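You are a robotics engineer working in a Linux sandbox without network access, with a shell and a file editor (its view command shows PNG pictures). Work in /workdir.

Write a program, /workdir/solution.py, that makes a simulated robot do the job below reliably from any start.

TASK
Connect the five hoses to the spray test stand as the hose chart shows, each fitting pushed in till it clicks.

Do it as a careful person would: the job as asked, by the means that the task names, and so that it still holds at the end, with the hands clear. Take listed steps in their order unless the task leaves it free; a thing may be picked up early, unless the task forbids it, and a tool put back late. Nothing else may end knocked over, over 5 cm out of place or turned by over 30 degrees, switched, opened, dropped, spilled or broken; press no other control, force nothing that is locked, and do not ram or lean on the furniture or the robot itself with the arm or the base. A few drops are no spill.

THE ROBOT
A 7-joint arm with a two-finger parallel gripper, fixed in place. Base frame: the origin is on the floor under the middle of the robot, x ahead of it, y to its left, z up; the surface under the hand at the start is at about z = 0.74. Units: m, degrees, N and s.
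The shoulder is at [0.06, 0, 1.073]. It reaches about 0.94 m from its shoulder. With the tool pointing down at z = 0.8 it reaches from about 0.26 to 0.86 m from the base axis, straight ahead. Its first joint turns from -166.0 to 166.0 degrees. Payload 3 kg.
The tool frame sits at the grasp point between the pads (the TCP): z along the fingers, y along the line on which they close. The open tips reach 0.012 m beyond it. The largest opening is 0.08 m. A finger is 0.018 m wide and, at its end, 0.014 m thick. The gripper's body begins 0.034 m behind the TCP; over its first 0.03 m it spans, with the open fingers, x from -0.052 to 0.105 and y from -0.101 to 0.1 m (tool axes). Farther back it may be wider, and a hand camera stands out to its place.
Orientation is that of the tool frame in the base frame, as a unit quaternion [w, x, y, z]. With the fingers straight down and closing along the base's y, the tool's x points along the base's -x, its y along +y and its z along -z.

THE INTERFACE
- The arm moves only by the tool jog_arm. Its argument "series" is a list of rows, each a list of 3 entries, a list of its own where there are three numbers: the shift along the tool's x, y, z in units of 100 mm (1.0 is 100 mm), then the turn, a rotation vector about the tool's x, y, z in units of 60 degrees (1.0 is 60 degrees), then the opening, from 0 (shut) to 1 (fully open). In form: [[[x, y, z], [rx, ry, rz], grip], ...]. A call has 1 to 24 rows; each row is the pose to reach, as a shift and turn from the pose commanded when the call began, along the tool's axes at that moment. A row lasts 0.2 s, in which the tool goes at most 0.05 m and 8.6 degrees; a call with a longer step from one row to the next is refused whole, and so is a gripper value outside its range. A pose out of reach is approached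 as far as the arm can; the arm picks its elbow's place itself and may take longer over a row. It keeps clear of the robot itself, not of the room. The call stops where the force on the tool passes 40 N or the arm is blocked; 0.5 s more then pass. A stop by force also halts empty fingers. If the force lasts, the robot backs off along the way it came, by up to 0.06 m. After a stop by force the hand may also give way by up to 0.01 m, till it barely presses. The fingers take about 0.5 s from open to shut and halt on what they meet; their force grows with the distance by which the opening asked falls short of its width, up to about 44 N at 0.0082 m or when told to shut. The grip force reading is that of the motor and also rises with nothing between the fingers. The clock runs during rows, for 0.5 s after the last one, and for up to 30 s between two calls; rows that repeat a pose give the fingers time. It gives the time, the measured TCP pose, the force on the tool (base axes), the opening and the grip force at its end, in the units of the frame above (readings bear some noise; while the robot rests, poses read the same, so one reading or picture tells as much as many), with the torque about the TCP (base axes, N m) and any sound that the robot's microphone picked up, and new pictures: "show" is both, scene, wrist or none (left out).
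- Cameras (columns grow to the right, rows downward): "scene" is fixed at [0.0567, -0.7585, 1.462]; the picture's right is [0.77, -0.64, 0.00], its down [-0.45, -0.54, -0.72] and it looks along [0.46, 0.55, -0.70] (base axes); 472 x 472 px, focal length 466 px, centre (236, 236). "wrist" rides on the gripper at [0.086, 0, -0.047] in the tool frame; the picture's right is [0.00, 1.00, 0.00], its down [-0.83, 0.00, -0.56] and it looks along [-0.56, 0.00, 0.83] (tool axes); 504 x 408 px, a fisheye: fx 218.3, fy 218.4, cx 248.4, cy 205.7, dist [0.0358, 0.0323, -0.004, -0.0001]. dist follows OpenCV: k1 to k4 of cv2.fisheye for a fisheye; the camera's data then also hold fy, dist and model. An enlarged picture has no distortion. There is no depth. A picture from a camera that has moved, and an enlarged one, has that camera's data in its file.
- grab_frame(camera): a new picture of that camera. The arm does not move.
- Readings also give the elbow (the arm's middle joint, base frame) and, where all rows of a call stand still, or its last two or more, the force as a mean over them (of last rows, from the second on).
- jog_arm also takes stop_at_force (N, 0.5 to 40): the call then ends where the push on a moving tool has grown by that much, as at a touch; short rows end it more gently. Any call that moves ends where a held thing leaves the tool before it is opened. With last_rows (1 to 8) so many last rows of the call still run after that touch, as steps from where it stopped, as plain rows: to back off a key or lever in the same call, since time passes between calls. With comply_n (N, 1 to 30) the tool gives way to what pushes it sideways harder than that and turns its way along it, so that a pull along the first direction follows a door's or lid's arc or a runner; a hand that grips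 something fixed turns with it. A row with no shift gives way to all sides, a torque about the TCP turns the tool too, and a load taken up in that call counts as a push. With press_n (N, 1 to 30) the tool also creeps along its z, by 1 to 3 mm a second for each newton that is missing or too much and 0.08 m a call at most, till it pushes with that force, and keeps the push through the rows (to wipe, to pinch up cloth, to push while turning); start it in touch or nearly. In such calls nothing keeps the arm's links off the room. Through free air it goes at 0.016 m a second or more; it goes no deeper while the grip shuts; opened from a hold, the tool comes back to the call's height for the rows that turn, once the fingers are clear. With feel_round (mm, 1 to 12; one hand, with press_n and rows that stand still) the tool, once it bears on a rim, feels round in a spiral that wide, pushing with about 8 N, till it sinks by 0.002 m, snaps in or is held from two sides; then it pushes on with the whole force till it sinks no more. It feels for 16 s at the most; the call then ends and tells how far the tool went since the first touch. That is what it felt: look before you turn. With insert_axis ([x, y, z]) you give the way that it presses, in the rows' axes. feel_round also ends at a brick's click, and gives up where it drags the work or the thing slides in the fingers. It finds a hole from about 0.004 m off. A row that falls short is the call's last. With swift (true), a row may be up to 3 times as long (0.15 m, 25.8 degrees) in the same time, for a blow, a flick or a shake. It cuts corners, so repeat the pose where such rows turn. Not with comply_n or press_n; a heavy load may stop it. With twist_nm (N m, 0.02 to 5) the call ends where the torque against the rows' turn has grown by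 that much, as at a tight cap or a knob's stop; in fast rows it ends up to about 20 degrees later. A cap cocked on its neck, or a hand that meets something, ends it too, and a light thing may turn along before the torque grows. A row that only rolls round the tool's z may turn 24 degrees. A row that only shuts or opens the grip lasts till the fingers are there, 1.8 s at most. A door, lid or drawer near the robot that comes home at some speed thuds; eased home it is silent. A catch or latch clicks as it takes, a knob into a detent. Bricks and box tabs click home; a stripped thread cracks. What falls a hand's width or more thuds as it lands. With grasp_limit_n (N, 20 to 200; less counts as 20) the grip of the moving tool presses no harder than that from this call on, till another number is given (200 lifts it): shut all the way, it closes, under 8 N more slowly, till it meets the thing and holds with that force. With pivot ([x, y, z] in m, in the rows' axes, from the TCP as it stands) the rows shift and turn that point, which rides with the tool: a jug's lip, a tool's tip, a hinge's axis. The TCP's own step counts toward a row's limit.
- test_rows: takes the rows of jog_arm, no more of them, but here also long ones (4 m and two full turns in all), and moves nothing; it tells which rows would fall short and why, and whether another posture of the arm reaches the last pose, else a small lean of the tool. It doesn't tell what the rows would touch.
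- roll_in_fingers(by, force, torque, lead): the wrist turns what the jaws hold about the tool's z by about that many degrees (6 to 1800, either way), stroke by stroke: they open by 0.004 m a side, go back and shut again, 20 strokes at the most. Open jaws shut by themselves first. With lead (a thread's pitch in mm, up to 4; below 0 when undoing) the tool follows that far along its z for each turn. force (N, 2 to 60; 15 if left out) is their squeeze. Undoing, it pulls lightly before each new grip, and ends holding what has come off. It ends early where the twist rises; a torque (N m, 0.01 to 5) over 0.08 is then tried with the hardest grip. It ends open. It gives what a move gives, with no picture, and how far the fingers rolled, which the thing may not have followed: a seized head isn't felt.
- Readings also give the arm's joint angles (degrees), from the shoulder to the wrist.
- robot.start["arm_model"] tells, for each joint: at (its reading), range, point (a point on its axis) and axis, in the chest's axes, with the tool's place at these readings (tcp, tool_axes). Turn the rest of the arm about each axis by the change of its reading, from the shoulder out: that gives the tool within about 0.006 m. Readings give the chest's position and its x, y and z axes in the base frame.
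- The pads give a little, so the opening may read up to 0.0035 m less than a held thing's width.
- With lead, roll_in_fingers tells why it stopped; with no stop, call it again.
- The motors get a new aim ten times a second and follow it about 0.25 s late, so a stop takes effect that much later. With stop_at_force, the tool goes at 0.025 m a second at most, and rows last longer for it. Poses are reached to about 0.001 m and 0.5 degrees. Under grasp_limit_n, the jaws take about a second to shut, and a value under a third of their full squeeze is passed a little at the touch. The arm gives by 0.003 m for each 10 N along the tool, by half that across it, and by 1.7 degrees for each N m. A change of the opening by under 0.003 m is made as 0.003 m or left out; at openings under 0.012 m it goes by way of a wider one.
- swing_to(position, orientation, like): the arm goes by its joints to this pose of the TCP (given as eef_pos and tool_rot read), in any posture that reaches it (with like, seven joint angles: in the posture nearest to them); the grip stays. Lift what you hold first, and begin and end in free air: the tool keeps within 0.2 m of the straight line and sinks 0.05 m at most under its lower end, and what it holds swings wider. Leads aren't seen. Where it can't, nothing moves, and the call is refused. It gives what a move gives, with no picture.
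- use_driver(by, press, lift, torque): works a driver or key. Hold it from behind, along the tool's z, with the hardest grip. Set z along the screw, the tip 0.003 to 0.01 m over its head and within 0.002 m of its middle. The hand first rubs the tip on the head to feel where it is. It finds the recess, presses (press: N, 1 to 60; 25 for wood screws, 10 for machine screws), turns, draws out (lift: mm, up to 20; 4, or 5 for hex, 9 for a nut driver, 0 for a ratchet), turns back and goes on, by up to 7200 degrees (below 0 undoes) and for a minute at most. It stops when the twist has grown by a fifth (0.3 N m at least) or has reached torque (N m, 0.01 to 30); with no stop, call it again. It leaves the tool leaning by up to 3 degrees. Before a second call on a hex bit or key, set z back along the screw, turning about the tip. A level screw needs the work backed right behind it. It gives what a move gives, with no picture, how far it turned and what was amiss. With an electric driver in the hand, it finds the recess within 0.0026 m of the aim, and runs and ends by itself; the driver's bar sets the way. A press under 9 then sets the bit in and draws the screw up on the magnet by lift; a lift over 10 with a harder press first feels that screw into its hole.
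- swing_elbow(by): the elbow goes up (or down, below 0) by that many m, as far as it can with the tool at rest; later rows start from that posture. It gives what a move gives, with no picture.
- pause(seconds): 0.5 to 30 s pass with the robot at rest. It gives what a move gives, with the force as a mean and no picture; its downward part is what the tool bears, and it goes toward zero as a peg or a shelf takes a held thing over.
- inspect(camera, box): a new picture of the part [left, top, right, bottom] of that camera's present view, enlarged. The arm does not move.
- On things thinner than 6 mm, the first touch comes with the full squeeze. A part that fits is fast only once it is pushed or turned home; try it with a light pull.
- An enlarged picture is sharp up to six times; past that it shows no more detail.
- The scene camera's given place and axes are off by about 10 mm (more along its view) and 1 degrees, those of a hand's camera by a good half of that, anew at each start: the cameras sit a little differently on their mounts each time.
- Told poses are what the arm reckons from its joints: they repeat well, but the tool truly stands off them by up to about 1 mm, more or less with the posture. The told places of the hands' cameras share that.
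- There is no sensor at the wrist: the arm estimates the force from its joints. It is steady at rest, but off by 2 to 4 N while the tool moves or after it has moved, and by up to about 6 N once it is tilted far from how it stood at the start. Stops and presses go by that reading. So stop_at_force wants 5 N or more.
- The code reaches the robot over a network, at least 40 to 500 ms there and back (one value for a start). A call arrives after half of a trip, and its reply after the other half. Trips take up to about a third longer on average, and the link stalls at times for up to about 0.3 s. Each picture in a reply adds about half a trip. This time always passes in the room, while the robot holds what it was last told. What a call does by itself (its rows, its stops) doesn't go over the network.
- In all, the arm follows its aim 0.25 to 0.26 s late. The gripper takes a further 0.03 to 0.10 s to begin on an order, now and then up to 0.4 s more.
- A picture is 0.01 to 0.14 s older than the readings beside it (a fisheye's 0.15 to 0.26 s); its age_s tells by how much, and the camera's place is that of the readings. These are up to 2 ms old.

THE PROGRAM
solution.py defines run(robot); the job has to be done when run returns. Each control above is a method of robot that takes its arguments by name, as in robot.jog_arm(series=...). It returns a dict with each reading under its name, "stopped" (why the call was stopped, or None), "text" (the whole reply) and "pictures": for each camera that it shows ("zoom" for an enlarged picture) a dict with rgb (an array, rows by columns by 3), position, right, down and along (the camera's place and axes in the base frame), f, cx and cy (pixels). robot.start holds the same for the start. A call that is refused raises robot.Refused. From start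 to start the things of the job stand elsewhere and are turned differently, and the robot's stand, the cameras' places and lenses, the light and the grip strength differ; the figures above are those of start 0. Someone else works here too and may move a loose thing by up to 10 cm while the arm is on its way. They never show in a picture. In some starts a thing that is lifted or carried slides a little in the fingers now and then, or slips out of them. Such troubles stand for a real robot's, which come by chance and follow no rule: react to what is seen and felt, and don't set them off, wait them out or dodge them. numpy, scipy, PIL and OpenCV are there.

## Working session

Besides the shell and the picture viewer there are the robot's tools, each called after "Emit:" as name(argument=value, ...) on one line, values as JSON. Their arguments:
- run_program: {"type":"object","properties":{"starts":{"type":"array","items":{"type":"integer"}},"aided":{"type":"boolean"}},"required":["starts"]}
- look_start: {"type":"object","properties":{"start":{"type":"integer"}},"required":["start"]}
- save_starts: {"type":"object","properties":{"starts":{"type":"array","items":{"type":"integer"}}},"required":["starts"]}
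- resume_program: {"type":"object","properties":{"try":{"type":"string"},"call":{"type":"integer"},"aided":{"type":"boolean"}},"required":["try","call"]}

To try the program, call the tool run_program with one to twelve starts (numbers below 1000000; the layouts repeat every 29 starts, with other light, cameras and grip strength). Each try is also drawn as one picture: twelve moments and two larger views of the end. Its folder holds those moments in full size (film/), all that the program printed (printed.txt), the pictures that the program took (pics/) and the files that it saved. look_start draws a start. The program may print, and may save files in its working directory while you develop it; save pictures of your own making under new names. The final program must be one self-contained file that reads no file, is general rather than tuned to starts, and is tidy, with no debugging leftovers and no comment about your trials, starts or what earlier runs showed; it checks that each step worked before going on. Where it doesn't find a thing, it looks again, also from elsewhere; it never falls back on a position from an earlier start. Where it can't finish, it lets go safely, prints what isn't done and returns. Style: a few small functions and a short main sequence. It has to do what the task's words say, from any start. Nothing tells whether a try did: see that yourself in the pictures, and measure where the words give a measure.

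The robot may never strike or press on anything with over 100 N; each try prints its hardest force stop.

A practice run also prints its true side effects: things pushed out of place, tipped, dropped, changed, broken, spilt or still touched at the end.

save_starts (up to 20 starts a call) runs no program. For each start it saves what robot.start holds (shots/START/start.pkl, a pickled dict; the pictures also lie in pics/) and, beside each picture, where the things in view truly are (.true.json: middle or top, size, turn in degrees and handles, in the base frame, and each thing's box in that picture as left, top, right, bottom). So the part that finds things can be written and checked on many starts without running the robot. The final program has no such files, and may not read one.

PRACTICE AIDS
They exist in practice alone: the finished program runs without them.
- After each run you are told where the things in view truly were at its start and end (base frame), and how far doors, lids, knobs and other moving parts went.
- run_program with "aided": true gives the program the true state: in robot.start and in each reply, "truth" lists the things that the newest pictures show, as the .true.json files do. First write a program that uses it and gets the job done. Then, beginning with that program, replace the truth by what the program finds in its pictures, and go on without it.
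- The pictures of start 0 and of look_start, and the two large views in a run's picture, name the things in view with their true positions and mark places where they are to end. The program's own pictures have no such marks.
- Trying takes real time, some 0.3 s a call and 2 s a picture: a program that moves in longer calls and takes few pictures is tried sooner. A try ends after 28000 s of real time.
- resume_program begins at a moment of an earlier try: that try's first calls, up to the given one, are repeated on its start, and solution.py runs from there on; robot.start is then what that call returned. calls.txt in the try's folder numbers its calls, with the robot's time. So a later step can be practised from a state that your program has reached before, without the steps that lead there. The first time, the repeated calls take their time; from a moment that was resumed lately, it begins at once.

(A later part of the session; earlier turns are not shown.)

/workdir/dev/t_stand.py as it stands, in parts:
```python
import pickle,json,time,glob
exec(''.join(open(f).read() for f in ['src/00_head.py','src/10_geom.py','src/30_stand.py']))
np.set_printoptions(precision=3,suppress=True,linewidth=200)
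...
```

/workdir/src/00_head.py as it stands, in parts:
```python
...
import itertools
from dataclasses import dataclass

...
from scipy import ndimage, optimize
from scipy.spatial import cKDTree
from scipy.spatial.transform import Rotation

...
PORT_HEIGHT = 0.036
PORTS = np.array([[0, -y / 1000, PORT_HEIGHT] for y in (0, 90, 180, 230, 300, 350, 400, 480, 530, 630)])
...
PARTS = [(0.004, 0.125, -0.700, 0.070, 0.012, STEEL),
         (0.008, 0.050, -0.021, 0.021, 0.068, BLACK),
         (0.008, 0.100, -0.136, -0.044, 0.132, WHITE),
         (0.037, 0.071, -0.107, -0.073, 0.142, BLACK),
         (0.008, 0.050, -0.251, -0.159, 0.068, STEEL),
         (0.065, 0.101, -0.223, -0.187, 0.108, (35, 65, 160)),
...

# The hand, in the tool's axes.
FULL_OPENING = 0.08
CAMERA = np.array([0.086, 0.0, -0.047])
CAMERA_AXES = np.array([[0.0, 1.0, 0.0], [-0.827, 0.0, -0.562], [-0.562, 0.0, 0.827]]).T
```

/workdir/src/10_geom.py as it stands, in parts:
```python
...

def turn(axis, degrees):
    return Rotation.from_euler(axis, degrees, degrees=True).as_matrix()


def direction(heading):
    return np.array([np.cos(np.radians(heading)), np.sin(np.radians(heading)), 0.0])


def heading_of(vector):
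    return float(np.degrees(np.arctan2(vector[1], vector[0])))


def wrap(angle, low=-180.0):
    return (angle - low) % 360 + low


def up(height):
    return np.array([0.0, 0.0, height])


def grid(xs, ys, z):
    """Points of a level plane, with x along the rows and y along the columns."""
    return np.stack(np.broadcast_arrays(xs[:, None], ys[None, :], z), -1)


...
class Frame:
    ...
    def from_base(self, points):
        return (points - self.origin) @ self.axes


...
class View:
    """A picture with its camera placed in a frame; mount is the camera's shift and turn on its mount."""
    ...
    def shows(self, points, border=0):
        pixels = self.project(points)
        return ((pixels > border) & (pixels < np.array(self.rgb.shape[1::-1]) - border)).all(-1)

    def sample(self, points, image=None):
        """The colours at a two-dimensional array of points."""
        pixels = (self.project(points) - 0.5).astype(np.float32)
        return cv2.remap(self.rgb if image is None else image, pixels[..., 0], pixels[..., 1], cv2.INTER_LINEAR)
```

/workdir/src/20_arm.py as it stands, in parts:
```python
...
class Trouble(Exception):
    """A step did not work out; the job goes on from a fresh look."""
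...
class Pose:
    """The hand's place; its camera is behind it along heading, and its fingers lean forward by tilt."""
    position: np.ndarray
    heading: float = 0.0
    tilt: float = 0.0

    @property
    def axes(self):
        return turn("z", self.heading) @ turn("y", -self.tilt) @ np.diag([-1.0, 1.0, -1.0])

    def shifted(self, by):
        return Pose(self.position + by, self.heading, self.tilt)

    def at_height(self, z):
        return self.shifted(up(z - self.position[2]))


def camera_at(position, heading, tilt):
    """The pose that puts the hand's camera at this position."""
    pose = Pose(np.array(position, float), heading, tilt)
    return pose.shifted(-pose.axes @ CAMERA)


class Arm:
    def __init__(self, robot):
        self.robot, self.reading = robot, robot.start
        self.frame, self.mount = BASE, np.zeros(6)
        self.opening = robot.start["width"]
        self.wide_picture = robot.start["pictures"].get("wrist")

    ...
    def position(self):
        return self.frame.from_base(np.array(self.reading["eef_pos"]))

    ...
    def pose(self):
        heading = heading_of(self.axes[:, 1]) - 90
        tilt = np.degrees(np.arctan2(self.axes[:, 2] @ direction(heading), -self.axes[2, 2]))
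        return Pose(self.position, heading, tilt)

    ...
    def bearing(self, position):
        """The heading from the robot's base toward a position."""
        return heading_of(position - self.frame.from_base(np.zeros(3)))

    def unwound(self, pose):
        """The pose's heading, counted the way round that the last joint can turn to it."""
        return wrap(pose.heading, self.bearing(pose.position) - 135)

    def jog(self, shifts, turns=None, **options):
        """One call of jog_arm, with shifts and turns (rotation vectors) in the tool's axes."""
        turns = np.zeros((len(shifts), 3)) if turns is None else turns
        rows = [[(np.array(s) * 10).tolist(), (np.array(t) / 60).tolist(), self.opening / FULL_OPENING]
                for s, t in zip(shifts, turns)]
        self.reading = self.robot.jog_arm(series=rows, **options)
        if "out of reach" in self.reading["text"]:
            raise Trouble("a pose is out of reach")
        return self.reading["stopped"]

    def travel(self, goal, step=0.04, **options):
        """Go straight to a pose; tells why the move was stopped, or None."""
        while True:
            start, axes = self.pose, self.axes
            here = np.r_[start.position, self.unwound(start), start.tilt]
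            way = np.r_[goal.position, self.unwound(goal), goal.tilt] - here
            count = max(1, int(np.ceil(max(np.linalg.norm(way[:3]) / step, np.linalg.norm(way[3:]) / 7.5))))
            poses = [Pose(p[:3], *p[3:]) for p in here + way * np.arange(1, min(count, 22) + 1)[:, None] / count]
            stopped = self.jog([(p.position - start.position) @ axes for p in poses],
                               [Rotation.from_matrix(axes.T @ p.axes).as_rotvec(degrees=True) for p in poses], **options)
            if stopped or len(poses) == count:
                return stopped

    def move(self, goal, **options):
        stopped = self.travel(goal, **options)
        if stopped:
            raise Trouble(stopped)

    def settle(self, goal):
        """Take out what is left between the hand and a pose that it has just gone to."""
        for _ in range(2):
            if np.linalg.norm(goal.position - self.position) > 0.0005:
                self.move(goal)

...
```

```bash
cd /workdir && sed -i 's/self.opening = robot.start\["width"\]/self.opening = FULL_OPENING/' src/20_arm.py && cat >> src/00_head.py <<'E'

# The hoses. A tint is a colour's (red / green, green / blue) in logarithms, taken against the table's wood.
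CHART = [("green", 1, 2), ("blue", 3, 7), ("red", 5, 8), ("yellow", 0, 4), ("yellow", 6, 9)]
HOSE_LENGTH = {"green": 0.22, "blue": 0.38, "red": 0.30, "yellow": 0.435}
TINTS = {"green": (-1.0, 0.31), "blue": (-0.65, -0.9), "red": (0.83, -0.22), "yellow": (0.0, 0.93),
         "grey": (-0.2, -0.33), "wood": (0.0, 0.0)}
LAYER = {name: index for index, name in enumerate(TINTS)}
HOSE_RADIUS, FITTING_RADIUS, FITTING_LENGTH, NIPPLE = 0.003, 0.0075, 0.045, 0.013
E
cat > src/40_map.py <<'E'


# ---------------------------------------------------------------- finding fittings and hoses

MAP_CORNER, MAP_CELL, MAP_SIZE = np.array([-0.40, -0.95]), 0.001, (560, 1260)
MAP_POINTS = grid(*(MAP_CORNER[k] + MAP_CELL * np.arange(MAP_SIZE[k]) for k in (0, 1)), 0.005)


def map_value(image, points):
    """What an image over the map's cells holds under these points."""
    cells = ((points[..., :2] - MAP_CORNER) / MAP_CELL).reshape(-1, 2).T
    return ndimage.map_coordinates(image, cells, order=1, mode="nearest").reshape(points.shape[:-1])


def colour_layers(view):
    """For each pixel, its shares of the known tints."""
    table = MAP_POINTS[50:390:5, ::5]
    wood = np.median(view.sample(table)[view.shows(table)], axis=0)
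    logs = np.log((view.rgb + 10.0) / (wood + 10))
    distance = np.square((logs[..., :2] - logs[..., 1:])[..., None, :] - list(TINTS.values())).sum(-1)
    shares = np.exp((distance.min(-1, keepdims=True) - distance) / 0.08)
    return (shares / shares.sum(-1, keepdims=True)).astype(np.float32)


class Map:
    """The table's colours, as seen in pictures that were all taken from one place."""

    def __init__(self, views):
        self.eye = views[0].position
        layers = np.zeros((*MAP_SIZE, len(TINTS)), np.float32)
        for view in views:
            shown = view.shows(MAP_POINTS, 2)
            layers[shown] = view.sample(MAP_POINTS, colour_layers(view))[shown]
        self.layers = {name: np.ascontiguousarray(layers[..., index]) for name, index in LAYER.items()}

    def along_sight(self, points, z):
        """Where the lines of sight through these points pass the height z."""
        return self.eye + (points - self.eye) * ((self.eye[2] - z) / (self.eye[2] - points[..., 2]))[..., None]

    def share(self, colour, points):
        return map_value(self.layers[colour], self.along_sight(points, MAP_POINTS[0, 0, 2]))


@dataclass(eq=False)
class Fitting:
    colour: str
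    tip: np.ndarray
    heading: float
    fit: float
    port: int = None
    mate: "Fitting" = None
    hose: np.ndarray = None

    def point(self, behind_tip):
        return self.tip - behind_tip * direction(self.heading)


def fitting_pattern():
    """Points (from the tip) on a fitting's top and beside it, with the weights of its colour and of grey there."""
    rows = []
    for front, rear, radius, sides, colour, grey in (
            (2, 12, 2.7, (-1, 1), 0, 0.5), (14, 21, 7, (-5, -2.5, 0, 2.5, 5), -0.5, 1),
            (23, 38, 7.5, (-6, -3, 0, 3, 6), 1, 0), (40, 43, 5, (-3, 0, 3), 1, 0), (46, 52, 3, (-1, 1), 0.5, 0),
            (14, 38, 0, (-9, 9), -0.5, 0), (44, 52, 0, (-6.5, 6.5), -0.5, 0), (4, 11, 0, (-5.5, 5.5), -0.3, -0.3)):
        for back, side in itertools.product(np.arange(front, rear + 0.1, 1.5), sides):
            rows.append((-back / 1000, side / 1000, np.sqrt(max(radius ** 2 - side ** 2, 0)) / 1000, colour, grey))
    rows = np.array(rows)
    return rows[:, :3], rows[:, 3:] / rows[:, 3:].clip(0).sum()


FITTING_POINTS, FITTING_WEIGHTS = fitting_pattern()


def fitting_match(seen, colour, tips, headings):
    """How well fittings with these tips and headings agree with the map (up to 1)."""
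    points = tips[:, None] + FITTING_POINTS @ turn("z", headings[:, None]).transpose(0, 2, 1)
    return seen.share(colour, points) @ FITTING_WEIGHTS[:, 0] + seen.share("grey", points) @ FITTING_WEIGHTS[:, 1]


def fit_fitting(seen, colour, middle):
    """The lying fitting that agrees best with the map, with its coloured body about this middle."""
    poses = np.array([(*middle[:2], heading) for heading in range(0, 360, 15)], float)
    for step in (0.002, 0.001, 0.0004):
        steps = np.array(list(itertools.product(range(-2, 3), repeat=3))) * step * (1, 1, 1500)
        poses = (poses[:, None] + steps[:: 5 if step == 0.002 else 1]).reshape(-1, 3)
        tips = np.c_[poses[:, :2], np.full(len(poses), FITTING_RADIUS)] + 0.032 * turn("z", poses[:, 2:])[:, :, 0]
        scores = fitting_match(seen, colour, tips, poses[:, 2])
        best = np.argsort(-scores)[:2]
        poses = poses[best]
    return Fitting(colour, tips[best[0]], wrap(poses[0, 2]), scores[best[0]])


def loose_fittings(seen, colour, plugged=()):
    """The fittings of this colour that lie on the table, the clearest first."""
    thick = cv2.GaussianBlur(seen.layers[colour], None, 4)
    peaks = (thick > 0.64) & (thick == ndimage.maximum_filter(thick, 11)) & (MAP_POINTS[..., 0] < 0.003)
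    middles = MAP_POINTS[peaks][np.argsort(-thick[peaks])][:20]
    taken, found = [seen.along_sight(fitting.point(0.03), FITTING_RADIUS) for fitting in plugged], []
    for fitting in sorted((fit_fitting(seen, colour, middle) for middle in middles), key=lambda f: -f.fit):
        if fitting.fit > 0.5 and all(np.linalg.norm(fitting.point(0.03) - other) > 0.012 for other in taken):
            taken.append(fitting.point(0.03))
            found.append(fitting)
    return found


def plugged_fitting(seen, port):
    """The fitting that sticks in this port, or None."""
    tips = PORTS[port] + grid(np.arange(0.002, 0.0175, 0.0005), np.arange(-0.002, 0.0021, 0.001), 0.0).reshape(-1, 3)
    scores = {colour: fitting_match(seen, colour, tips, np.zeros(len(tips))) for colour in HOSE_LENGTH}
    colour = max(scores, key=lambda name: scores[name].max())
    if scores[colour].max() > 0.5:
        return Fitting(colour, tips[scores[colour].argmax()], 0.0, scores[colour].max(), port)
E
cat > dev/t_fit.py <<'E'
import pickle,glob,time
exec(''.join(open(f).read() for f in sorted(glob.glob('src/*.py'))))
np.set_printoptions(precision=1,suppress=True,linewidth=200)
for f in sorted(glob.glob('runs/01[012]*/data.pkl')):
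    d=pickle.load(open(f,'rb')); fr=Frame(*d['frame']); t0=time.time()
    m=Map([View(d['tiles'][k],fr,d['mount']) for k in (0,2,1)]); t1=time.time()
    out=[];E=[]
    for c in HOSE_LENGTH:
        F=loose_fittings(m,c); T=[fr.from_base(np.array(t['centre'])) for t in d['truth'] if t['name']==c+' hose fitting']
        out.append(c[0]+':'+' '.join('%.2f'%x.fit for x in F))
        for x in F:
            e=min((t-x.point(0.0225) for t in T),key=np.linalg.norm); E.append(e@turn('z',x.heading)*1e3)
    E=np.array(E); print(f[5:16],'%.2f %.2f'%(t1-t0,time.time()-t1),*out,E.mean(0),np.abs(E-E.mean(0)).max(0),[p for p in range(10) if plugged_fitting(m,p)])
E
python dev/t_fit.py
```

```text
010_start1/ 0.45 0.28 g:0.93 0.91 b:0.93 0.92 r:0.93 0.90 y:0.91 0.90 0.86 0.86 0.53 [16.7  2.5  0.8] [152.9  24.7   0.9] []
010_start8/ 0.40 0.24 g:0.93 0.93 b:0.93 0.93 r:0.92 0.91 y:0.89 0.84 0.82 0.77 [ 1.5 -0.1  0.5] [1.8 1.2 0. ] []
011_start10 0.39 0.23 g:0.94 0.92 b:0.93 0.92 r:0.93 0.92 y:0.89 0.89 0.88 0.85 [ 1.7 -0.2 -0.6] [1.6 1.8 0. ] []
011_start11 0.40 0.25 g:0.92 0.92 b:0.93 0.93 r:0.92 0.90 y:0.90 0.89 0.87 0.86 [1.2 0.5 0.6] [2.3 1.1 0.9] []
011_start16 0.37 0.23 g:0.93 0.92 b:0.92 0.92 r:0.92 0.91 y:0.89 0.88 0.87 0.86 [1.2 0.3 0.9] [1.7 1.1 0. ] []
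011_start20 0.38 0.23 g:0.93 0.92 b:0.93 0.90 r:0.91 0.90 y:0.89 0.88 0.80 0.71 [1.5 0.1 0.6] [1.5 0.9 0. ] []
011_start24 0.39 0.23 g:0.92 0.92 b:0.92 0.92 r:0.92 0.91 y:0.90 0.89 0.87 0.87 [ 1.6 -0.1 -0.6] [0.9 1.6 0. ] []
011_start29 0.38 0.27 g:0.93 0.92 b:0.93 0.93 r:0.93 0.92 y:0.88 0.87 0.86 0.85 [ 1.1 -0.4  1.5] [1.2 2.9 0. ] []
012_start12 0.39 0.23 g:0.93 0.92 b:0.93 0.92 r:0.93 0.91 y:0.90 0.88 0.88 0.86 [ 1.3 -0.2  1.8] [1.3 2.  0. ] []
012_start13 0.38 0.26 g:0.91 0.91 b:0.93 0.92 r:0.93 0.90 y:0.88 0.88 0.86 0.85 0.51 0.51 [-3.4 -0.3  1.9] [119.8  26.8   0. ] []
012_start14 0.38 0.22 g:0.91 0.91 b:0.93 0.92 r:0.93 0.91 y:0.88 0.88 0.88 0.85 [1.  0.1 1.6] [0.8 1.4 0. ] []
012_start15 0.38 0.26 g:0.93 0.92 b:0.93 0.90 r:0.93 0.92 y:0.90 0.89 0.89 0.88 [1.3 0.1 1. ] [2.2 0.9 5.4] []
012_start2/ 0.40 0.22 g:0.93 0.90 b:0.93 0.92 r:0.92 0.89 y:0.88 0.86 0.84 0.83 [ 1.1 -0.1  1. ] [2.5 2.1 4.5] []
012_start3/ 0.37 0.22 g:0.94 0.93 b:0.94 0.92 r:0.92 0.90 y:0.90 0.90 0.89 0.84 [ 1.3 -0.   3.8] [1.8 2.7 4.5] []
012_start7/ 0.38 0.22 g:0.94 0.93 b:0.93 0.92 r:0.93 0.91 y:0.89 0.89 0.86 0.86 [ 1.3  0.4 -1.7] [0.6 2.  0.8] []
012_start9/ 0.37 0.22 g:0.93 0.92 b:0.92 0.90 r:0.93 0.90 y:0.89 0.87 0.81 0.78 [ 1.6 -0.4  0.2] [1.2 1.1 0. ] []
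```

```bash
cd /workdir && python - <<'E'
import re
p='src/10_geom.py'; s=open(p).read()
s=s.replace('''def turn(axis, degrees):
    return Rotation.from_euler(axis, degrees, degrees=True).as_matrix()


def direction(heading):
    return np.array([np.cos(np.radians(heading)), np.sin(np.radians(heading)), 0.0])
''','''def turn(axis, degrees):
    """The matrix, or the matrices, of turns about the x, y or z axis."""
    i, j = {"x": (1, 2), "y": (2, 0), "z": (0, 1)}[axis]
    matrix = np.tile(np.eye(3), (*np.shape(degrees), 1, 1))
    matrix[..., i, i] = matrix[..., j, j] = np.cos(np.radians(degrees))
    matrix[..., j, i] = np.sin(np.radians(degrees))
    matrix[..., i, j] = -matrix[..., j, i]
    return matrix


def direction(heading):
    return turn("z", heading)[..., 0]


def length(vectors):
    return np.linalg.norm(vectors, axis=-1)
''')
s=s.replace("return float(np.degrees(np.arctan2(vector[1], vector[0])))","return np.degrees(np.arctan2(vector[..., 1], vector[..., 0]))")
open(p,'w').write(s)
p='src/40_map.py'; s=open(p).read()
s=s.replace('turn("z", headings[:, None])','turn("z", headings)').replace('turn("z", poses[:, 2:])[:, :, 0]','direction(poses[:, 2])')
s=s.replace("fitting.fit > 0.5 and","fitting.fit > 0.58 and").replace("np.linalg.norm(fitting.point","length(fitting.point")
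s=s.replace("    hose: np.ndarray = None\n","    hose: np.ndarray = None\n    mate_is_sure: bool = True\n")
s+='''

def follow_hose(seen, start, others):
    """Smooth lines of a fitting's colour: for each fitting that one leads to, its cost and its points.

    Under None is the best line of the hose's length, wherever it ends.
    """
    covered = sum(seen.layers[colour] for colour in HOSE_LENGTH if colour != start.colour)
    own = cv2.GaussianBlur(seen.layers[start.colour], None, 2)
    unlike = 1 - np.maximum(np.minimum(own / 0.85, 1), 0.6 * cv2.GaussianBlur(covered, None, 1))
    rears = {other: seen.along_sight(other.point(FITTING_LENGTH), MAP_HEIGHT) for other in [start] + others}
    lines, headings, costs = rears.pop(start)[None, None], np.array([start.heading + 180]), np.zeros(1)
    bends, steps, best = np.array([0, -3, 3, -7, 7, -13, 13, -22, 22]), HOSE_LENGTH[start.colour] / HOSE_STEP, {}
    for step in range(1, int(steps * 1.2)):
        headings = (headings[:, None] + bends).ravel()
        points = np.repeat(lines[:, -1], len(bends), 0) + HOSE_STEP * direction(headings)
        costs = (costs[:, None] + (bends / 20) ** 2).ravel() + 2 * map_value(unlike, points)
        order = np.argsort(costs)[:900]
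        cells = np.round(np.c_[points[order, :2] / 0.0015, headings[order] / 7])
        keep = order[np.sort(np.unique(cells, axis=0, return_index=True)[1])[:250]]
        lines = np.concatenate([lines[keep // len(bends)], points[keep, None]], 1)
        headings, costs = headings[keep], costs[keep]
        if step == int(steps):
            best[None] = (costs[0] + 25, lines[0])
        for other, rear in rears.items():
            totals = (costs + (length(lines[:, -1] - rear) / 0.004) ** 2 + (wrap(headings - other.heading) / 25) ** 2
                      + min(((step - steps) / 4) ** 2, 15))
            if totals.min() < best.get(other, (80,))[0]:
                best[other] = (totals.min(), lines[totals.argmin()])
    return best


def pair_up(seen, fittings):
    """Give each of these fittings, all of one colour, its hose and the mate at that hose's other end."""
    routes = {one: follow_hose(seen, one, [other for other in fittings if other is not one]) for one in fittings}
    costs = {}
    for order in itertools.permutations(fittings + [None] * (len(fittings) % 2)):
        pairs = frozenset(frozenset(pair) for pair in zip(order[::2], order[1::2]))
        costs[pairs] = sum(routes[one].get(other, (80,))[0] for pair in pairs
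                           for one, other in itertools.permutations(pair) if one)
    ranked = sorted(costs, key=costs.get)
    for pair in ranked[0]:
        for one, other in itertools.permutations(pair):
            if one:
                one.mate, one.hose = other, routes[one].get(other, routes[one][None])[1]
                one.mate_is_sure = len(ranked) == 1 or costs[ranked[1]] > costs[ranked[0]] + 12
    return [costs[r] for r in ranked]
'''
s=s.replace('''MAP_CORNER, MAP_CELL, MAP_SIZE = np.array([-0.40, -0.95]), 0.001, (560, 1260)
MAP_POINTS = grid(*(MAP_CORNER[k] + MAP_CELL * np.arange(MAP_SIZE[k]) for k in (0, 1)), 0.005)
''','''MAP_CORNER, MAP_CELL, MAP_SIZE, MAP_HEIGHT = np.array([-0.40, -0.95]), 0.001, (560, 1260), 0.004
MAP_POINTS = grid(*(MAP_CORNER[k] + MAP_CELL * np.arange(MAP_SIZE[k]) for k in (0, 1)), MAP_HEIGHT)
HOSE_STEP = 0.005
''').replace("MAP_POINTS[0, 0, 2]","MAP_HEIGHT")
open(p,'w').write(s)
E
cat > dev/t_tr.py <<'E'
import pickle,glob,time
exec(''.join(open(f).read() for f in sorted(glob.glob('src/*.py'))))
np.set_printoptions(precision=1,suppress=True,linewidth=200)
ims=[]
for f in sorted(glob.glob('runs/01[012]*/data.pkl')):
    d=pickle.load(open(f,'rb')); fr=Frame(*d['frame'])
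    V=[View(d['tiles'][k],fr,d['mount']) for k in (0,2,1)]
    m=Map(V); t1=time.time()
    im=np.zeros((*MAP_SIZE,3),np.uint8)
    for v in V: s=v.shows(MAP_POINTS,2); im[s]=v.sample(MAP_POINTS)[s]
    out=[]
    for c in HOSE_LENGTH:
        F=loose_fittings(m,c); r=pair_up(m,F)
        out.append((c[0],np.array(r),[len(x.hose)*5-5 for x in F]))
        for x in F:
            if x.tip[1]>x.mate.tip[1]:
                cv2.polylines(im,[((x.hose[:,:2]-MAP_CORNER)/MAP_CELL)[:,::-1].round().astype(np.int32)],False,(255,255,255) if x is F[0] or x.mate is F[0] else (0,0,0),1)
    print(f[5:16],'%.2f'%(time.time()-t1),*[ '%s %s %s'%o for o in out])
    ims.append(im[430:70:-1,1130:130:-1])
cv2.imwrite('tmp/a.png',np.vstack([np.hstack(ims[k:k+2]) for k in range(8,16,2)])[...,::-1])
E
python dev/t_tr.py
```

```text
010_start1/ 1.00 g [8.3] [215, 215] b [36.4] [375, 375] r [6.] [295, 295] y [ 16.9  67.5 320. ] [425, 425, 425, 425]
010_start8/ 0.95 g [9.1] [215, 215] b [37.2] [375, 375] r [7.2] [295, 295] y [ 86. 320. 320.] [425, 430, 430, 425]
011_start10 0.92 g [7.1] [215, 215] b [29.4] [375, 375] r [5.4] [295, 295] y [  7.9 294.2 312.3] [425, 425, 425, 425]
011_start11 0.94 g [5.3] [215, 215] b [22.6] [375, 375] r [25.] [300, 295] y [  8.3 238.4 306.8] [430, 430, 430, 430]
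011_start16 0.93 g [6.4] [215, 215] b [24.2] [375, 375] r [3.3] [295, 295] y [  5.7 320.  320. ] [425, 425, 425, 425]
011_start20 0.95 g [12.4] [215, 215] b [37.5] [375, 375] r [3.6] [295, 295] y [ 26.8 320.  320. ] [425, 425, 425, 425]
011_start24 0.96 g [9.7] [215, 215] b [33.2] [375, 375] r [7.7] [295, 295] y [ 14.7 291.2 319.4] [425, 425, 425, 425]
011_start29 0.98 g [12.3] [215, 215] b [26.] [375, 375] r [4.7] [295, 295] y [ 15.8  71.6 320. ] [430, 430, 430, 430]
012_start12 0.96 g [10.7] [215, 215] b [42.4] [375, 375] r [7.4] [295, 295] y [ 13.9 320.  320. ] [425, 425, 425, 425]
012_start13 0.99 g [8.1] [215, 215] b [33.7] [375, 375] r [7.1] [295, 295] y [  8.1 193.5 317.8] [425, 425, 425, 425]
012_start14 0.96 g [5.6] [215, 215] b [29.7] [375, 375] r [5.8] [300, 300] y [  8.7 320.  320. ] [425, 430, 425, 430]
012_start15 0.99 g [12.1] [215, 215] b [37.9] [375, 375] r [24.7] [295, 295] y [ 12.9  74.3 320. ] [430, 430, 425, 425]
012_start2/ 0.94 g [8.] [215, 215] b [26.5] [380, 380] r [15.] [295, 295] y [ 23.  240.9 320. ] [425, 425, 425, 425]
012_start3/ 0.95 g [8.5] [215, 215] b [52.7] [375, 380] r [21.] [295, 295] y [ 23. 320. 320.] [425, 430, 430, 425]
012_start7/ 0.94 g [4.8] [215, 215] b [29.8] [375, 375] r [14.2] [295, 295] y [ 11.9 320.  320. ] [430, 425, 430, 425]
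012_start9/ 0.93 g [9.] [215, 215] b [28.7] [375, 375] r [8.9] [295, 295] y [ 33.5 275.2 286.4] [425, 425, 425, 425]
```

View /workdir/tmp/a.png

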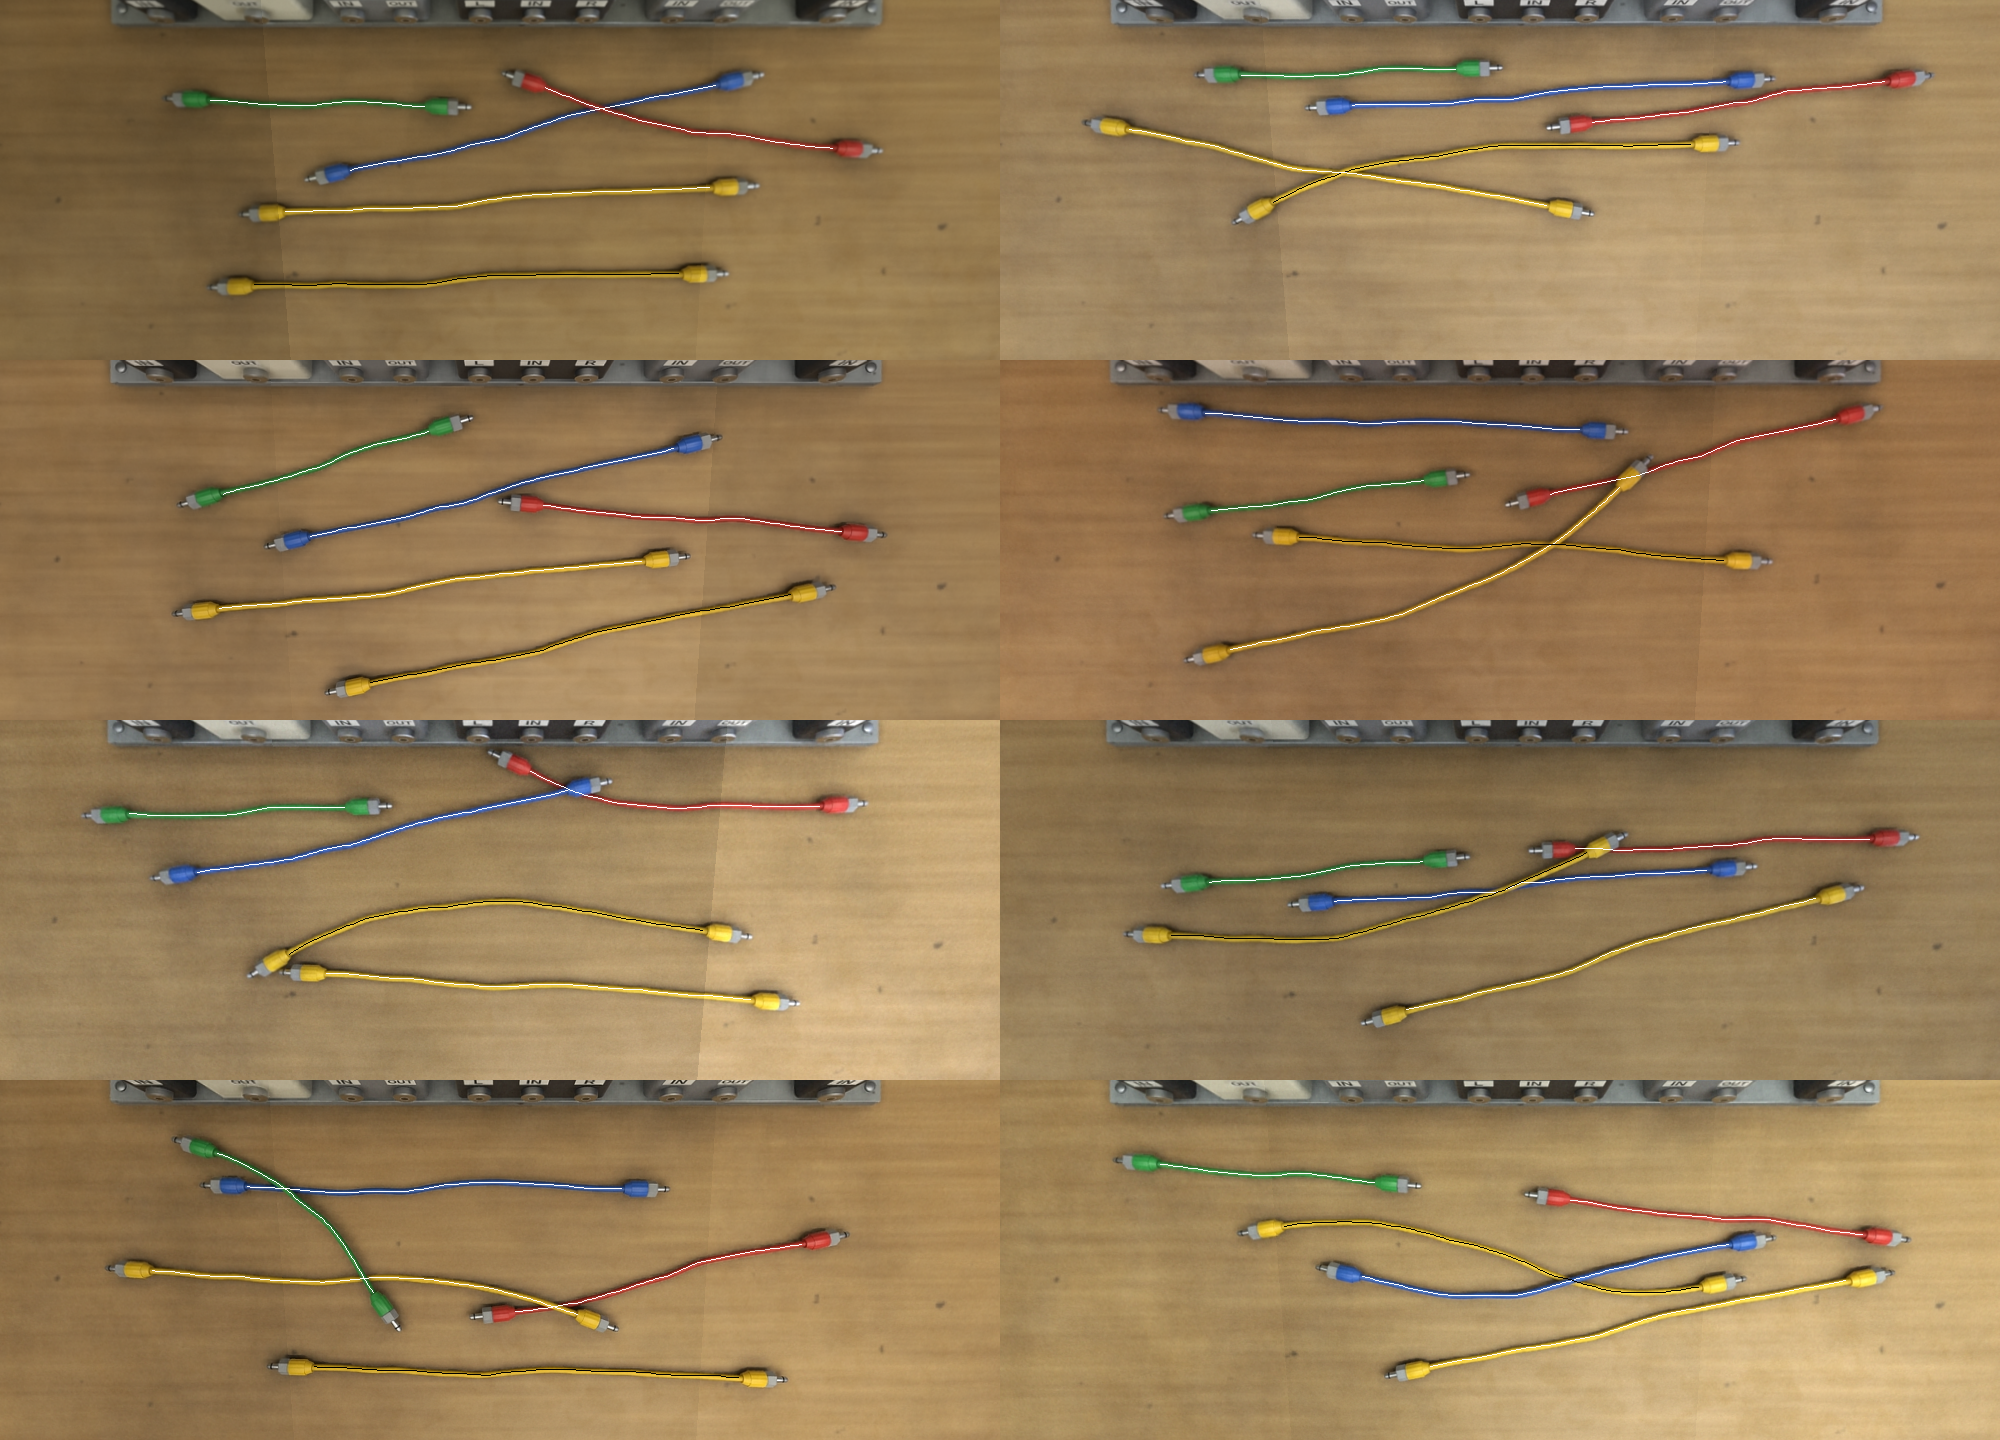

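```bash
cd /workdir && python - <<'E'
p='src/00_head.py'; s=open(p).read()
s=s.replace('{"green": 0.22, "blue": 0.38, "red": 0.30, "yellow": 0.435}','{"green": 0.216, "blue": 0.376, "red": 0.296, "yellow": 0.427}')
s=s.replace("FULL_OPENING = 0.08\n","FULL_OPENING, FITTING_OPENING = 0.08, 0.024\n")
s=s.replace("# The hand, in the tool's axes.","# The arm in the base frame, and the hand in the tool's axes.\nSHOULDER = np.array([0.06, 0.0, 1.073])")
open(p,'w').write(s)
p='src/40_map.py'; s=open(p).read()
s=s.replace("own / 0.85","own / 0.78").replace("    return [costs[r] for r in ranked]\n","")
s+='''

def lift_hose(seen, fitting):
    """Place a fitting's hose at its true height: it comes down to the table from a port."""
    along = np.arange(len(fitting.hose)) * HOSE_STEP
    from_port = np.ones(len(along))
    for end, distance in ((fitting, along), (fitting.mate, along[::-1])):
        if end and end.port is not None:
            from_port = np.minimum(from_port, distance)
    fitting.hose = seen.along_sight(fitting.hose, np.interp(from_port, (0.01, 0.1), (PORT_HEIGHT, HOSE_RADIUS)))


def draw_line(image, points, radius, value):
    cells = np.round((np.array(points)[:, :2] - MAP_CORNER) / MAP_CELL)[:, ::-1].astype(np.int32)
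    cv2.polylines(image, [cells], False, float(value), round(2 * radius / MAP_CELL))


def height_map(seen, fittings):
    """How high things stand over each cell of the map, widened by a margin."""
    heights = np.float32(2 * HOSE_RADIUS) * (sum(seen.layers[colour] for colour in HOSE_LENGTH) > 0.5)
    lines = [((f.tip, f.point(NIPPLE)), HOSE_RADIUS) for f in fittings]
    lines += [((f.point(0.02), f.point(0.035)), FITTING_RADIUS) for f in fittings]
    lines += [(pair, HOSE_RADIUS) for f in fittings if f.port is not None for pair in zip(f.hose[:16], f.hose[1:])]
    for points, radius in sorted(lines, key=lambda line: line[0][0][2] + line[1]):
        draw_line(heights, points, radius, points[0][2] + radius)
    for x0, x1, y0, y1, top, *_ in PARTS + [(0, 0.008, y - 0.011, y + 0.011, 0.047) for y in PORTS[:, 1]]:
        (i0, j0), (i1, j1) = np.round(([(x0, y0), (x1, y1)] - MAP_CORNER) / MAP_CELL).astype(int)
        heights[i0:i1 + 1, j0:j1 + 1] = np.maximum(heights[i0:i1 + 1, j0:j1 + 1], top)
    return cv2.dilate(heights, cv2.getStructuringElement(cv2.MORPH_ELLIPSE, (5, 5)))


class Layout:
    """What a look from above tells: the fittings in the ports, the loose ones, their hoses and all heights."""

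    def __init__(self, seen):
        self.plugged = {fitting.port: fitting for fitting in (plugged_fitting(seen, port) for port in range(10)) if fitting}
        self.loose = []
        for colour in HOSE_LENGTH:
            plugged = [fitting for fitting in self.plugged.values() if fitting.colour == colour]
            missing = 2 * sum(hose[0] == colour for hose in CHART) - len(plugged)
            loose = loose_fittings(seen, colour, plugged)[:max(missing, 0)]
            pair_up(seen, plugged + loose)
            self.loose += loose
        fittings = self.loose + list(self.plugged.values())
        for fitting in fittings:
            lift_hose(seen, fitting)
        self.heights = height_map(seen, fittings)

    def room_beside(self, fitting):
        """For each cell of the map, the distance to the nearest thing other than this fitting and its hose."""
        free = np.uint8(self.heights == 0)
        draw_line(free, fitting.hose, 0.007, 1)
        draw_line(free, (fitting.tip, fitting.point(0.038)), 0.012, 1)
        return cv2.distanceTransform(free, cv2.DIST_L2, 5) * MAP_CELL
'''
open(p,'w').write(s)

p='src/20_arm.py'; s=open(p).read()
a=s.index('@dataclass\nclass Pose'); b=s.index('def camera_at')
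s=s[:a]+'''@dataclass
class Pose:
    """The hand's place. Its camera is behind it along heading; it rolls about that line, and its
    fingers lean forward by tilt."""
    position: np.ndarray
    heading: float = 0.0
    tilt: float = 0.0
    roll: float = 0.0

    @property
    def axes(self):
        return turn("z", self.heading) @ turn("x", self.roll) @ turn("y", 180 - self.tilt)

    def shifted(self, by):
        return replace(self, position=self.position + by)

    def at_height(self, z):
        return self.shifted(up(z - self.position[2]))


'''+s[b:]
a=s.index('        heading = heading_of(self.axes'); b=s.index('    @property\n    def force')
s=s[:a]+'''        heading, roll, pitch = Rotation.from_matrix(self.axes).as_euler("ZXY", degrees=True)
        return Pose(self.position, heading, wrap(180 - pitch), roll)

'''+s[b:]
a=s.index('    def jog(')
s=s[:a]+'''    def reaches(self, pose):
        """Whether the wrist's distance from the shoulder and the last joint's angle allow this pose."""
        along, *across = ((pose.position - self.frame.from_base(SHOULDER)) @ pose.axes)[::-1]
        span = np.hypot(along - 0.2104, np.hypot(*across) - 0.088)
        return 0.222 < span < 0.70 and abs(self.unwound(pose) - self.bearing(pose.position) - 45) < 155

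    def between(self, start, goal, step):
        """Poses along the straight way from start to goal, which is the last of them."""
        here, there = (np.r_[p.position, self.unwound(p), p.tilt, p.roll] for p in (start, goal))
        count = np.ceil(max(length((there - here)[:3]) / step, length((there - here)[3:]) / 7.5, 1))
        return [Pose(p[:3], *p[3:]) for p in np.linspace(here, there, int(count) + 1)[1:]]

'''+s[a:]
a=s.index('        while True:\n            start, axes'); b=s.index('    def move(')
s=s[:a]+'''        while True:
            start, axes = self.pose, self.axes
            poses = self.between(start, goal, step)
            stopped = self.jog([(p.position - start.position) @ axes for p in poses[:22]],
                               [Rotation.from_matrix(axes.T @ p.axes).as_rotvec(degrees=True) for p in poses[:22]],
                               **options)
            if stopped or len(poses) <= 22:
                return stopped

'''+s[b:]
s=s.replace("np.linalg.norm(goal.position - self.position)","length(goal.position - self.position)")
open(p,'w').write(s)
p='src/00_head.py'; s=open(p).read()
s=s.replace("import dataclass","import dataclass, replace").replace("from scipy.spatial import cKDTree\n","")
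open(p,'w').write(s)
E
cat > src/50_plan.py <<'E'


# ---------------------------------------------------------------- planning grips and ways

def points_of(*ranges):
    """All points made of these x, y and z, given in mm."""
    return np.array(list(itertools.product(*ranges))) / 1000


FINGER = np.vstack([points_of(np.linspace(-9, 9, 5), np.linspace(0, 14, 4), [12]),
                    points_of([-9, 0, 9], [0, 8, 16], [4]), points_of([-9, 9], [0, 10, 20], [-10, -22])])
HAND = np.vstack([points_of([-20, 0, 20], np.linspace(-101, 101, 25), [-34]),
                  points_of([-32, 32], np.linspace(-101, 101, 15), [-50, -75]),
                  points_of([-52], [-16, 0, 16], [-49, -85]), points_of([75, 86, 97, 107], range(-21, 22, 7), [-47])])


def hand_is_clear(heights, pose, opening):
    finger = FINGER + (0, opening / 2, 0)
    points = pose.position + np.vstack([finger, finger * (1, -1, 1), HAND]) @ pose.axes.T
    return (points[:, 2] > map_value(heights, points)).all()


def low_pose(point, heading, tilt):
    """The hand over a point, with its fingertips 1 mm above the table."""
    lowest = 0.012 * np.cos(np.radians(tilt)) + 0.009 * np.sin(np.radians(abs(tilt)))
    return Pose(np.array([point[0], point[1], lowest + 0.001]), heading, tilt)


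def can_come_down(arm, layout, pose, opening):
    return arm.reaches(pose) and arm.reaches(pose.shifted(up(0.04))) and hand_is_clear(layout.heights, pose, opening)


def grip_on(fitting, tilt):
    """The pose that takes a lying fitting by its body; leaning fingers take it farther back."""
    return low_pose(fitting.point(0.031 + 0.00016 * tilt), fitting.heading, tilt)


def at_port(port, depth, tilt, roll):
    """The pose that holds a fitting, taken with this tilt, with its tip so deep in a port."""
    held = grip_on(Fitting("", up(FITTING_RADIUS), 0.0, 1.0), tilt).position - up(FITTING_RADIUS)
    return Pose(PORTS[port] + (depth, 0, 0) + turn("x", roll) @ held, 0.0, tilt, roll)


def port_leans(arm, layout, port):
    """The tilts and rolls with which the hand can push a fitting home in a port, the most upright first."""
    leans = sorted(itertools.product(range(0, 29, 2), range(-20, 21, 4)), key=lambda lean: lean[0] + 1.2 * abs(lean[1]))
    solid = np.where(layout.heights > PORT_HEIGHT + 0.005, layout.heights, 0)
    return [lean for lean in leans if arm.reaches(at_port(port, NIPPLE + 0.012, *lean))
            and hand_is_clear(solid, at_port(port, NIPPLE + 0.001, *lean), FITTING_OPENING)]


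def side_of(port):
    """1 for the left port of a hose, -1 for its right one."""
    return 1 if any(port == left for _, left, _ in CHART) else -1


def turns_easily(arm, pose, port):
    """Whether turning from this pose to a port bends the hose into a plain bow, with no curl."""
    return side_of(port) * arm.unwound(pose) > -100


def plan_grip(arm, layout, fitting, port):
    """The tilt and roll with which a fitting can be taken straight from where it lies to its port, or None."""
    for tilt, roll in port_leans(arm, layout, port):
        pose = grip_on(fitting, tilt)
        if fitting.fit > 0.65 and turns_easily(arm, pose, port) and can_come_down(arm, layout, pose, FITTING_OPENING):
            return tilt, roll


@dataclass
class Hold:
    """A grip on a hose, so far along it from a fitting; if flipped, the hand's camera is on the fitting's side."""
    fitting: Fitting
    along: float = -0.014
    flipped: bool = False

    def overstretch(self, positions, headings):
        """By how much the hose is too short to reach from its plugged mate to the hand."""
        mate = self.fitting.mate
        if not mate or mate.port is None:
            return np.zeros(np.shape(headings))
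        span = positions - 0.03 * direction(headings + 180 * self.flipped) - mate.point(FITTING_LENGTH + 0.02)
        return np.maximum(length(span) + 0.055 + self.along - HOSE_LENGTH[mate.colour], 0)


def plan_way(arm, layout, hold, start, goal):
    """A pose by way of which the hand gets from start to goal low, clear of the stand and without tugging."""
    def cost(via):
        poses = arm.between(start, via, 0.015) + arm.between(via, goal, 0.015)
        stretch = hold.overstretch(np.array([p.position for p in poses]), np.array([p.heading for p in poses]))
        blocked = any(not arm.reaches(p) or not hand_is_clear(layout.heights, p, 0.016) for p in poses)
        return via.position[2] + 0.001 * len(poses) + 10 * stretch.max() + 10 * blocked

    poses, options = [start] + arm.between(start, goal, 0.01), []
    for part, turned, out, z in itertools.product((0, 0.5, 1), (0, 0.5, 1), (0, 0.05), (0.07, 0.10, 0.13)):
        place, lean = (poses[round(share * (len(poses) - 1))] for share in (part, turned))
        options.append(replace(lean, position=place.at_height(z).position - (out, 0, 0)))
    via = min(options, key=cost)
    if cost(via) > 10:
        raise Trouble("no clear way was found")
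    return via


def hose_places(fitting):
    """Places on a fitting's hose: the distance from the fitting, the point, and the heading toward the fitting."""
    hose = fitting.hose
    return [(i * HOSE_STEP, hose[i], heading_of(hose[i - 2] - hose[i + 2])) for i in range(2, len(hose) - 2)]


def plan_pinch(arm, layout, fitting, chance):
    """The cheapest way to pinch a hose near its fitting: cost, hold, pose and opening; or None."""
    options = []
    for (along, point, heading), skew, flipped, tilt in itertools.product(
            hose_places(fitting), (0, -15, 15, -30, 30, -45, 45), (False, True), (0, 10, -10)):
        cost = along + 0.00002 * skew ** 2 + 0.002 * abs(tilt) + 0.005 * flipped + 5 * (point[2] - HOSE_RADIUS)
        opening = 0.015 / np.cos(np.radians(skew)) + 0.018 * np.tan(np.radians(abs(skew)))
        options.append((cost + chance(), Hold(fitting, along, flipped), (point, heading + skew + 180 * flipped, tilt), opening))
    for cost, hold, place, opening in sorted(options, key=lambda option: option[0]):
        if can_come_down(arm, layout, low_pose(*place), opening):
            return cost, hold, low_pose(*place), opening


def plan_rake(arm, layout, fitting, chance):
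    """The cheapest way to draw a hose away from the stand with shut fingers: cost, start and end; or None."""
    room, options = layout.room_beside(fitting), []
    for (along, point, heading), gap, tilt in itertools.product(hose_places(fitting), (0.014, 0.02, 0.028), (10, 15, 0, 25)):
        if point[0] > -0.11 and point[2] < 0.01 and 35 < abs(heading) < 145:
            start = low_pose(point + (gap, 0, 0), 0, tilt)
            end = low_pose((min(point[0] - 0.04, -0.1), point[1]), 0, tilt)
            swept = (map_value(room, np.linspace(point, end.position - (0.015, 0, 0), 12)) < 0.012).mean()
            options.append((0.12 + abs(along - 0.06) + 0.2 * swept + gap + chance(), start, end))
    for cost, start, end in sorted(options, key=lambda option: option[0]):
        if can_come_down(arm, layout, start, 0) and arm.reaches(end):
            return cost, start, end


def plan_lay(arm, layout, hold, pinch, port, chance):
    """Where to lay a pinched hose down, so that its fitting lies free and can be taken to its port."""
    fitting, room = hold.fitting, layout.room_beside(hold.fitting)
    options = points_of(range(-290, -60, 15), range(-840, 200, 15), range(-180, 180, 15))
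    places, headings = options * (1, 1, 0), options[:, 2] * 1000
    turned = wrap(headings + 180 * hold.flipped - pinch.heading)
    moved = length(places - pinch.position * (1, 1, 0))
    bodies = places + (min(hold.along, 0.08) + 0.014) * direction(headings)
    radius = length((bodies - arm.frame.from_base(np.zeros(3)))[:, :2])
    far_end = fitting.hose[min(len(fitting.hose) - 1, round((hold.along + 0.25) / HOSE_STEP))]
    costs = (0.4 * moved + 0.0003 * abs(turned) + 0.1 * abs(bodies[:, 1] - PORTS[port, 1])
             + sum(weight * np.maximum(excess, 0) for weight, excess in (
                 (5, bodies[:, 0] + 0.135), (5, -0.28 - bodies[:, 0]), (5, 0.41 - radius), (5, radius - 0.78),
                 (4, 0.04 - map_value(room, bodies)), (2, 0.025 - map_value(room, places)),
                 (0.002, abs(wrap(headings - heading_of(places - far_end))) - 40),
                 (0.004, abs(wrap(headings - (70 if side_of(port) > 0 else -35))) - (100 if side_of(port) > 0 else 60)),
                 (2 * (hold.along > 0.06), hold.along + 0.06 - length(places - fitting.point(0.03)))))
             + 20 * hold.overstretch(places, headings + 180 * hold.flipped) + chance(len(places)))
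    for best in np.argsort(costs)[:3000]:
        goal = low_pose(places[best], pinch.heading + turned[best], pinch.tilt)
        plain_turn = abs(arm.unwound(goal) - arm.unwound(pinch)) <= 180
        if plain_turn and can_come_down(arm, layout, goal.shifted(up(0.007)), 0.016):
            return goal
    raise Trouble("there is no room to lay a hose down")
E
cat > dev/lib.py <<'E'
import pickle,glob,time,sys
exec(''.join(open(f).read() for f in sorted(glob.glob('/workdir/src/*.py'))))
np.set_printoptions(precision=3,suppress=True,linewidth=200)
class FakeRobot: start={'width':0.08,'pictures':{}}
def load(d):
    arm=Arm(FakeRobot()); arm.frame=Frame(*d['frame']); arm.mount=d['mount']
    V=[View(t,arm.frame,arm.mount) for t in ([d['tiles'][k] for k in (0,2,1)] if 'truth' in d else d['tiles'])]
    im=np.zeros((*MAP_SIZE,3),np.uint8)
    for v in V: s=v.shows(MAP_POINTS,2); im[s]=v.sample(MAP_POINTS)[s]
    return arm,Map(V),im
def px(p): return np.round((np.array(p)[...,:2]-MAP_CORNER)/MAP_CELL)[...,::-1].astype(np.int32)
def draw_hand(im,pose,opening,col,body=True):
    for s in (1,-1):
        q=np.array([[-9,0,12],[9,0,12],[9,14,12],[-9,14,12]])/1e3+(0,opening/2,0)
        cv2.polylines(im,[px(pose.position+(q*(1,s,1))@pose.axes.T)],True,col,1)
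    q=np.array([[0,0,0],[0.04,0,0]]); cv2.polylines(im,[px(pose.position+q@pose.axes.T)],False,col,1)
def crop(im): return im[440:70:-1,1130:130:-1]
E
cat > dev/t_plan.py <<'E'
exec(open('dev/lib.py').read())
ims=[]
for f in sorted(glob.glob('runs/01[012]*/data.pkl')):
    arm,m,im=load(pickle.load(open(f,'rb'))); t0=time.time(); L=Layout(m); t1=time.time()
    leans=[(port_leans(arm,L,p)+[None])[0] for p in range(10)]
    out=''
    for x in L.loose:
        ports=[h for h in CHART if h[0]==x.colour][0]; port=ports[1] if x.tip[1]>x.mate.tip[1] else ports[2]
        g=plan_grip(arm,L,x,port)
        if g: draw_hand(im,grip_on(x,g[0]),FITTING_OPENING,(255,255,255)); out+='D'; continue
        ch=lambda n=None:0
        p=plan_pinch(arm,L,x,ch); r=plan_rake(arm,L,x,ch)
        if p and (not r or p[0]<r[0]):
            draw_hand(im,p[2],p[3],(0,255,255)); goal=plan_lay(arm,L,p[1],p[2],port,ch); draw_hand(im,goal,0.006,(0,0,0)); out+='p'
            cv2.line(im,px(p[2].position),px(goal.position),(0,0,0),1)
        elif r: draw_hand(im,r[1],0,(255,0,255)); cv2.line(im,px(r[1].position),px(r[2].position),(255,0,255),1); out+='r'
        else: out+='!'
    print(f[5:16],'%.1f %.1f'%(t1-t0,time.time()-t1),out,' '.join('%d/%d'%l if l else 'None' for l in leans))
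    ims.append(crop(im))
k0=int(sys.argv[1])
cv2.imwrite('tmp/a.png',np.vstack([np.hstack(ims[k:k+2]) for k in range(k0,k0+8,2)])[...,::-1])
E
python dev/t_plan.py 0
```

```text
010_start1/ 0.9 0.9 pprDpDpDDD 10/0 26/0 10/0 10/0 0/0 0/0 0/0 0/0 0/0 0/0
010_start8/ 0.9 1.7 DprDppDrrD 10/0 26/0 10/0 10/0 0/0 0/0 0/0 0/0 8/0 26/-12
011_start10 0.9 0.8 DprDDrDDDD 10/0 26/0 10/0 10/0 0/0 0/0 0/0 0/0 4/0 24/-20
011_start11 0.9 2.1 rrrrpDpDpD 10/0 26/0 10/0 10/0 0/0 0/0 0/0 0/0 0/0 2/0
011_start16 0.9 2.3 pDrrppDDrr 10/0 26/0 10/0 10/0 0/0 0/0 0/0 0/0 0/0 12/-8
011_start20 0.9 1.6 pppprrDpDD 10/0 26/0 10/0 10/0 0/0 0/0 0/0 0/0 0/0 18/0
011_start24 0.9 0.9 prpDppDpDD 10/0 26/0 10/0 10/0 0/0 0/0 0/0 0/0 0/0 4/0
011_start29 0.9 1.7 rrpprrDDDD 10/0 26/0 10/0 10/0 0/0 0/0 0/0 0/0 0/0 0/0
012_start12 0.9 0.8 ppDppDDDDD 10/0 26/0 10/0 10/0 0/0 0/0 0/0 0/0 0/0 12/-8
012_start13 0.9 1.6 rrprrDDDDD 10/0 26/0 10/0 10/0 0/0 0/0 0/0 0/0 0/0 2/0
012_start14 0.9 0.7 ppDppDDDDD 10/0 26/0 10/0 10/0 0/0 0/0 0/0 0/0 0/0 4/0
012_start15 0.9 1.5 pDrrDrpDDD 10/0 26/0 10/0 10/0 0/0 0/0 0/0 0/0 0/0 2/0
012_start2/ 0.9 1.1 pppDrpDpDD 10/0 26/0 10/0 10/0 0/0 0/0 0/0 0/0 0/0 0/0
012_start3/ 0.9 1.0 DppppDDpDD 10/0 26/0 10/0 10/0 0/0 0/0 0/0 0/0 0/0 0/0
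012_start7/ 0.9 0.9 pppppDpDDD 10/0 26/0 10/0 10/0 0/0 0/0 0/0 0/0 0/0 0/0
012_start9/ 0.9 0.8 ppDppDDDpD 10/0 26/0 10/0 10/0 0/0 0/0 0/0 0/0 0/0 0/0
```

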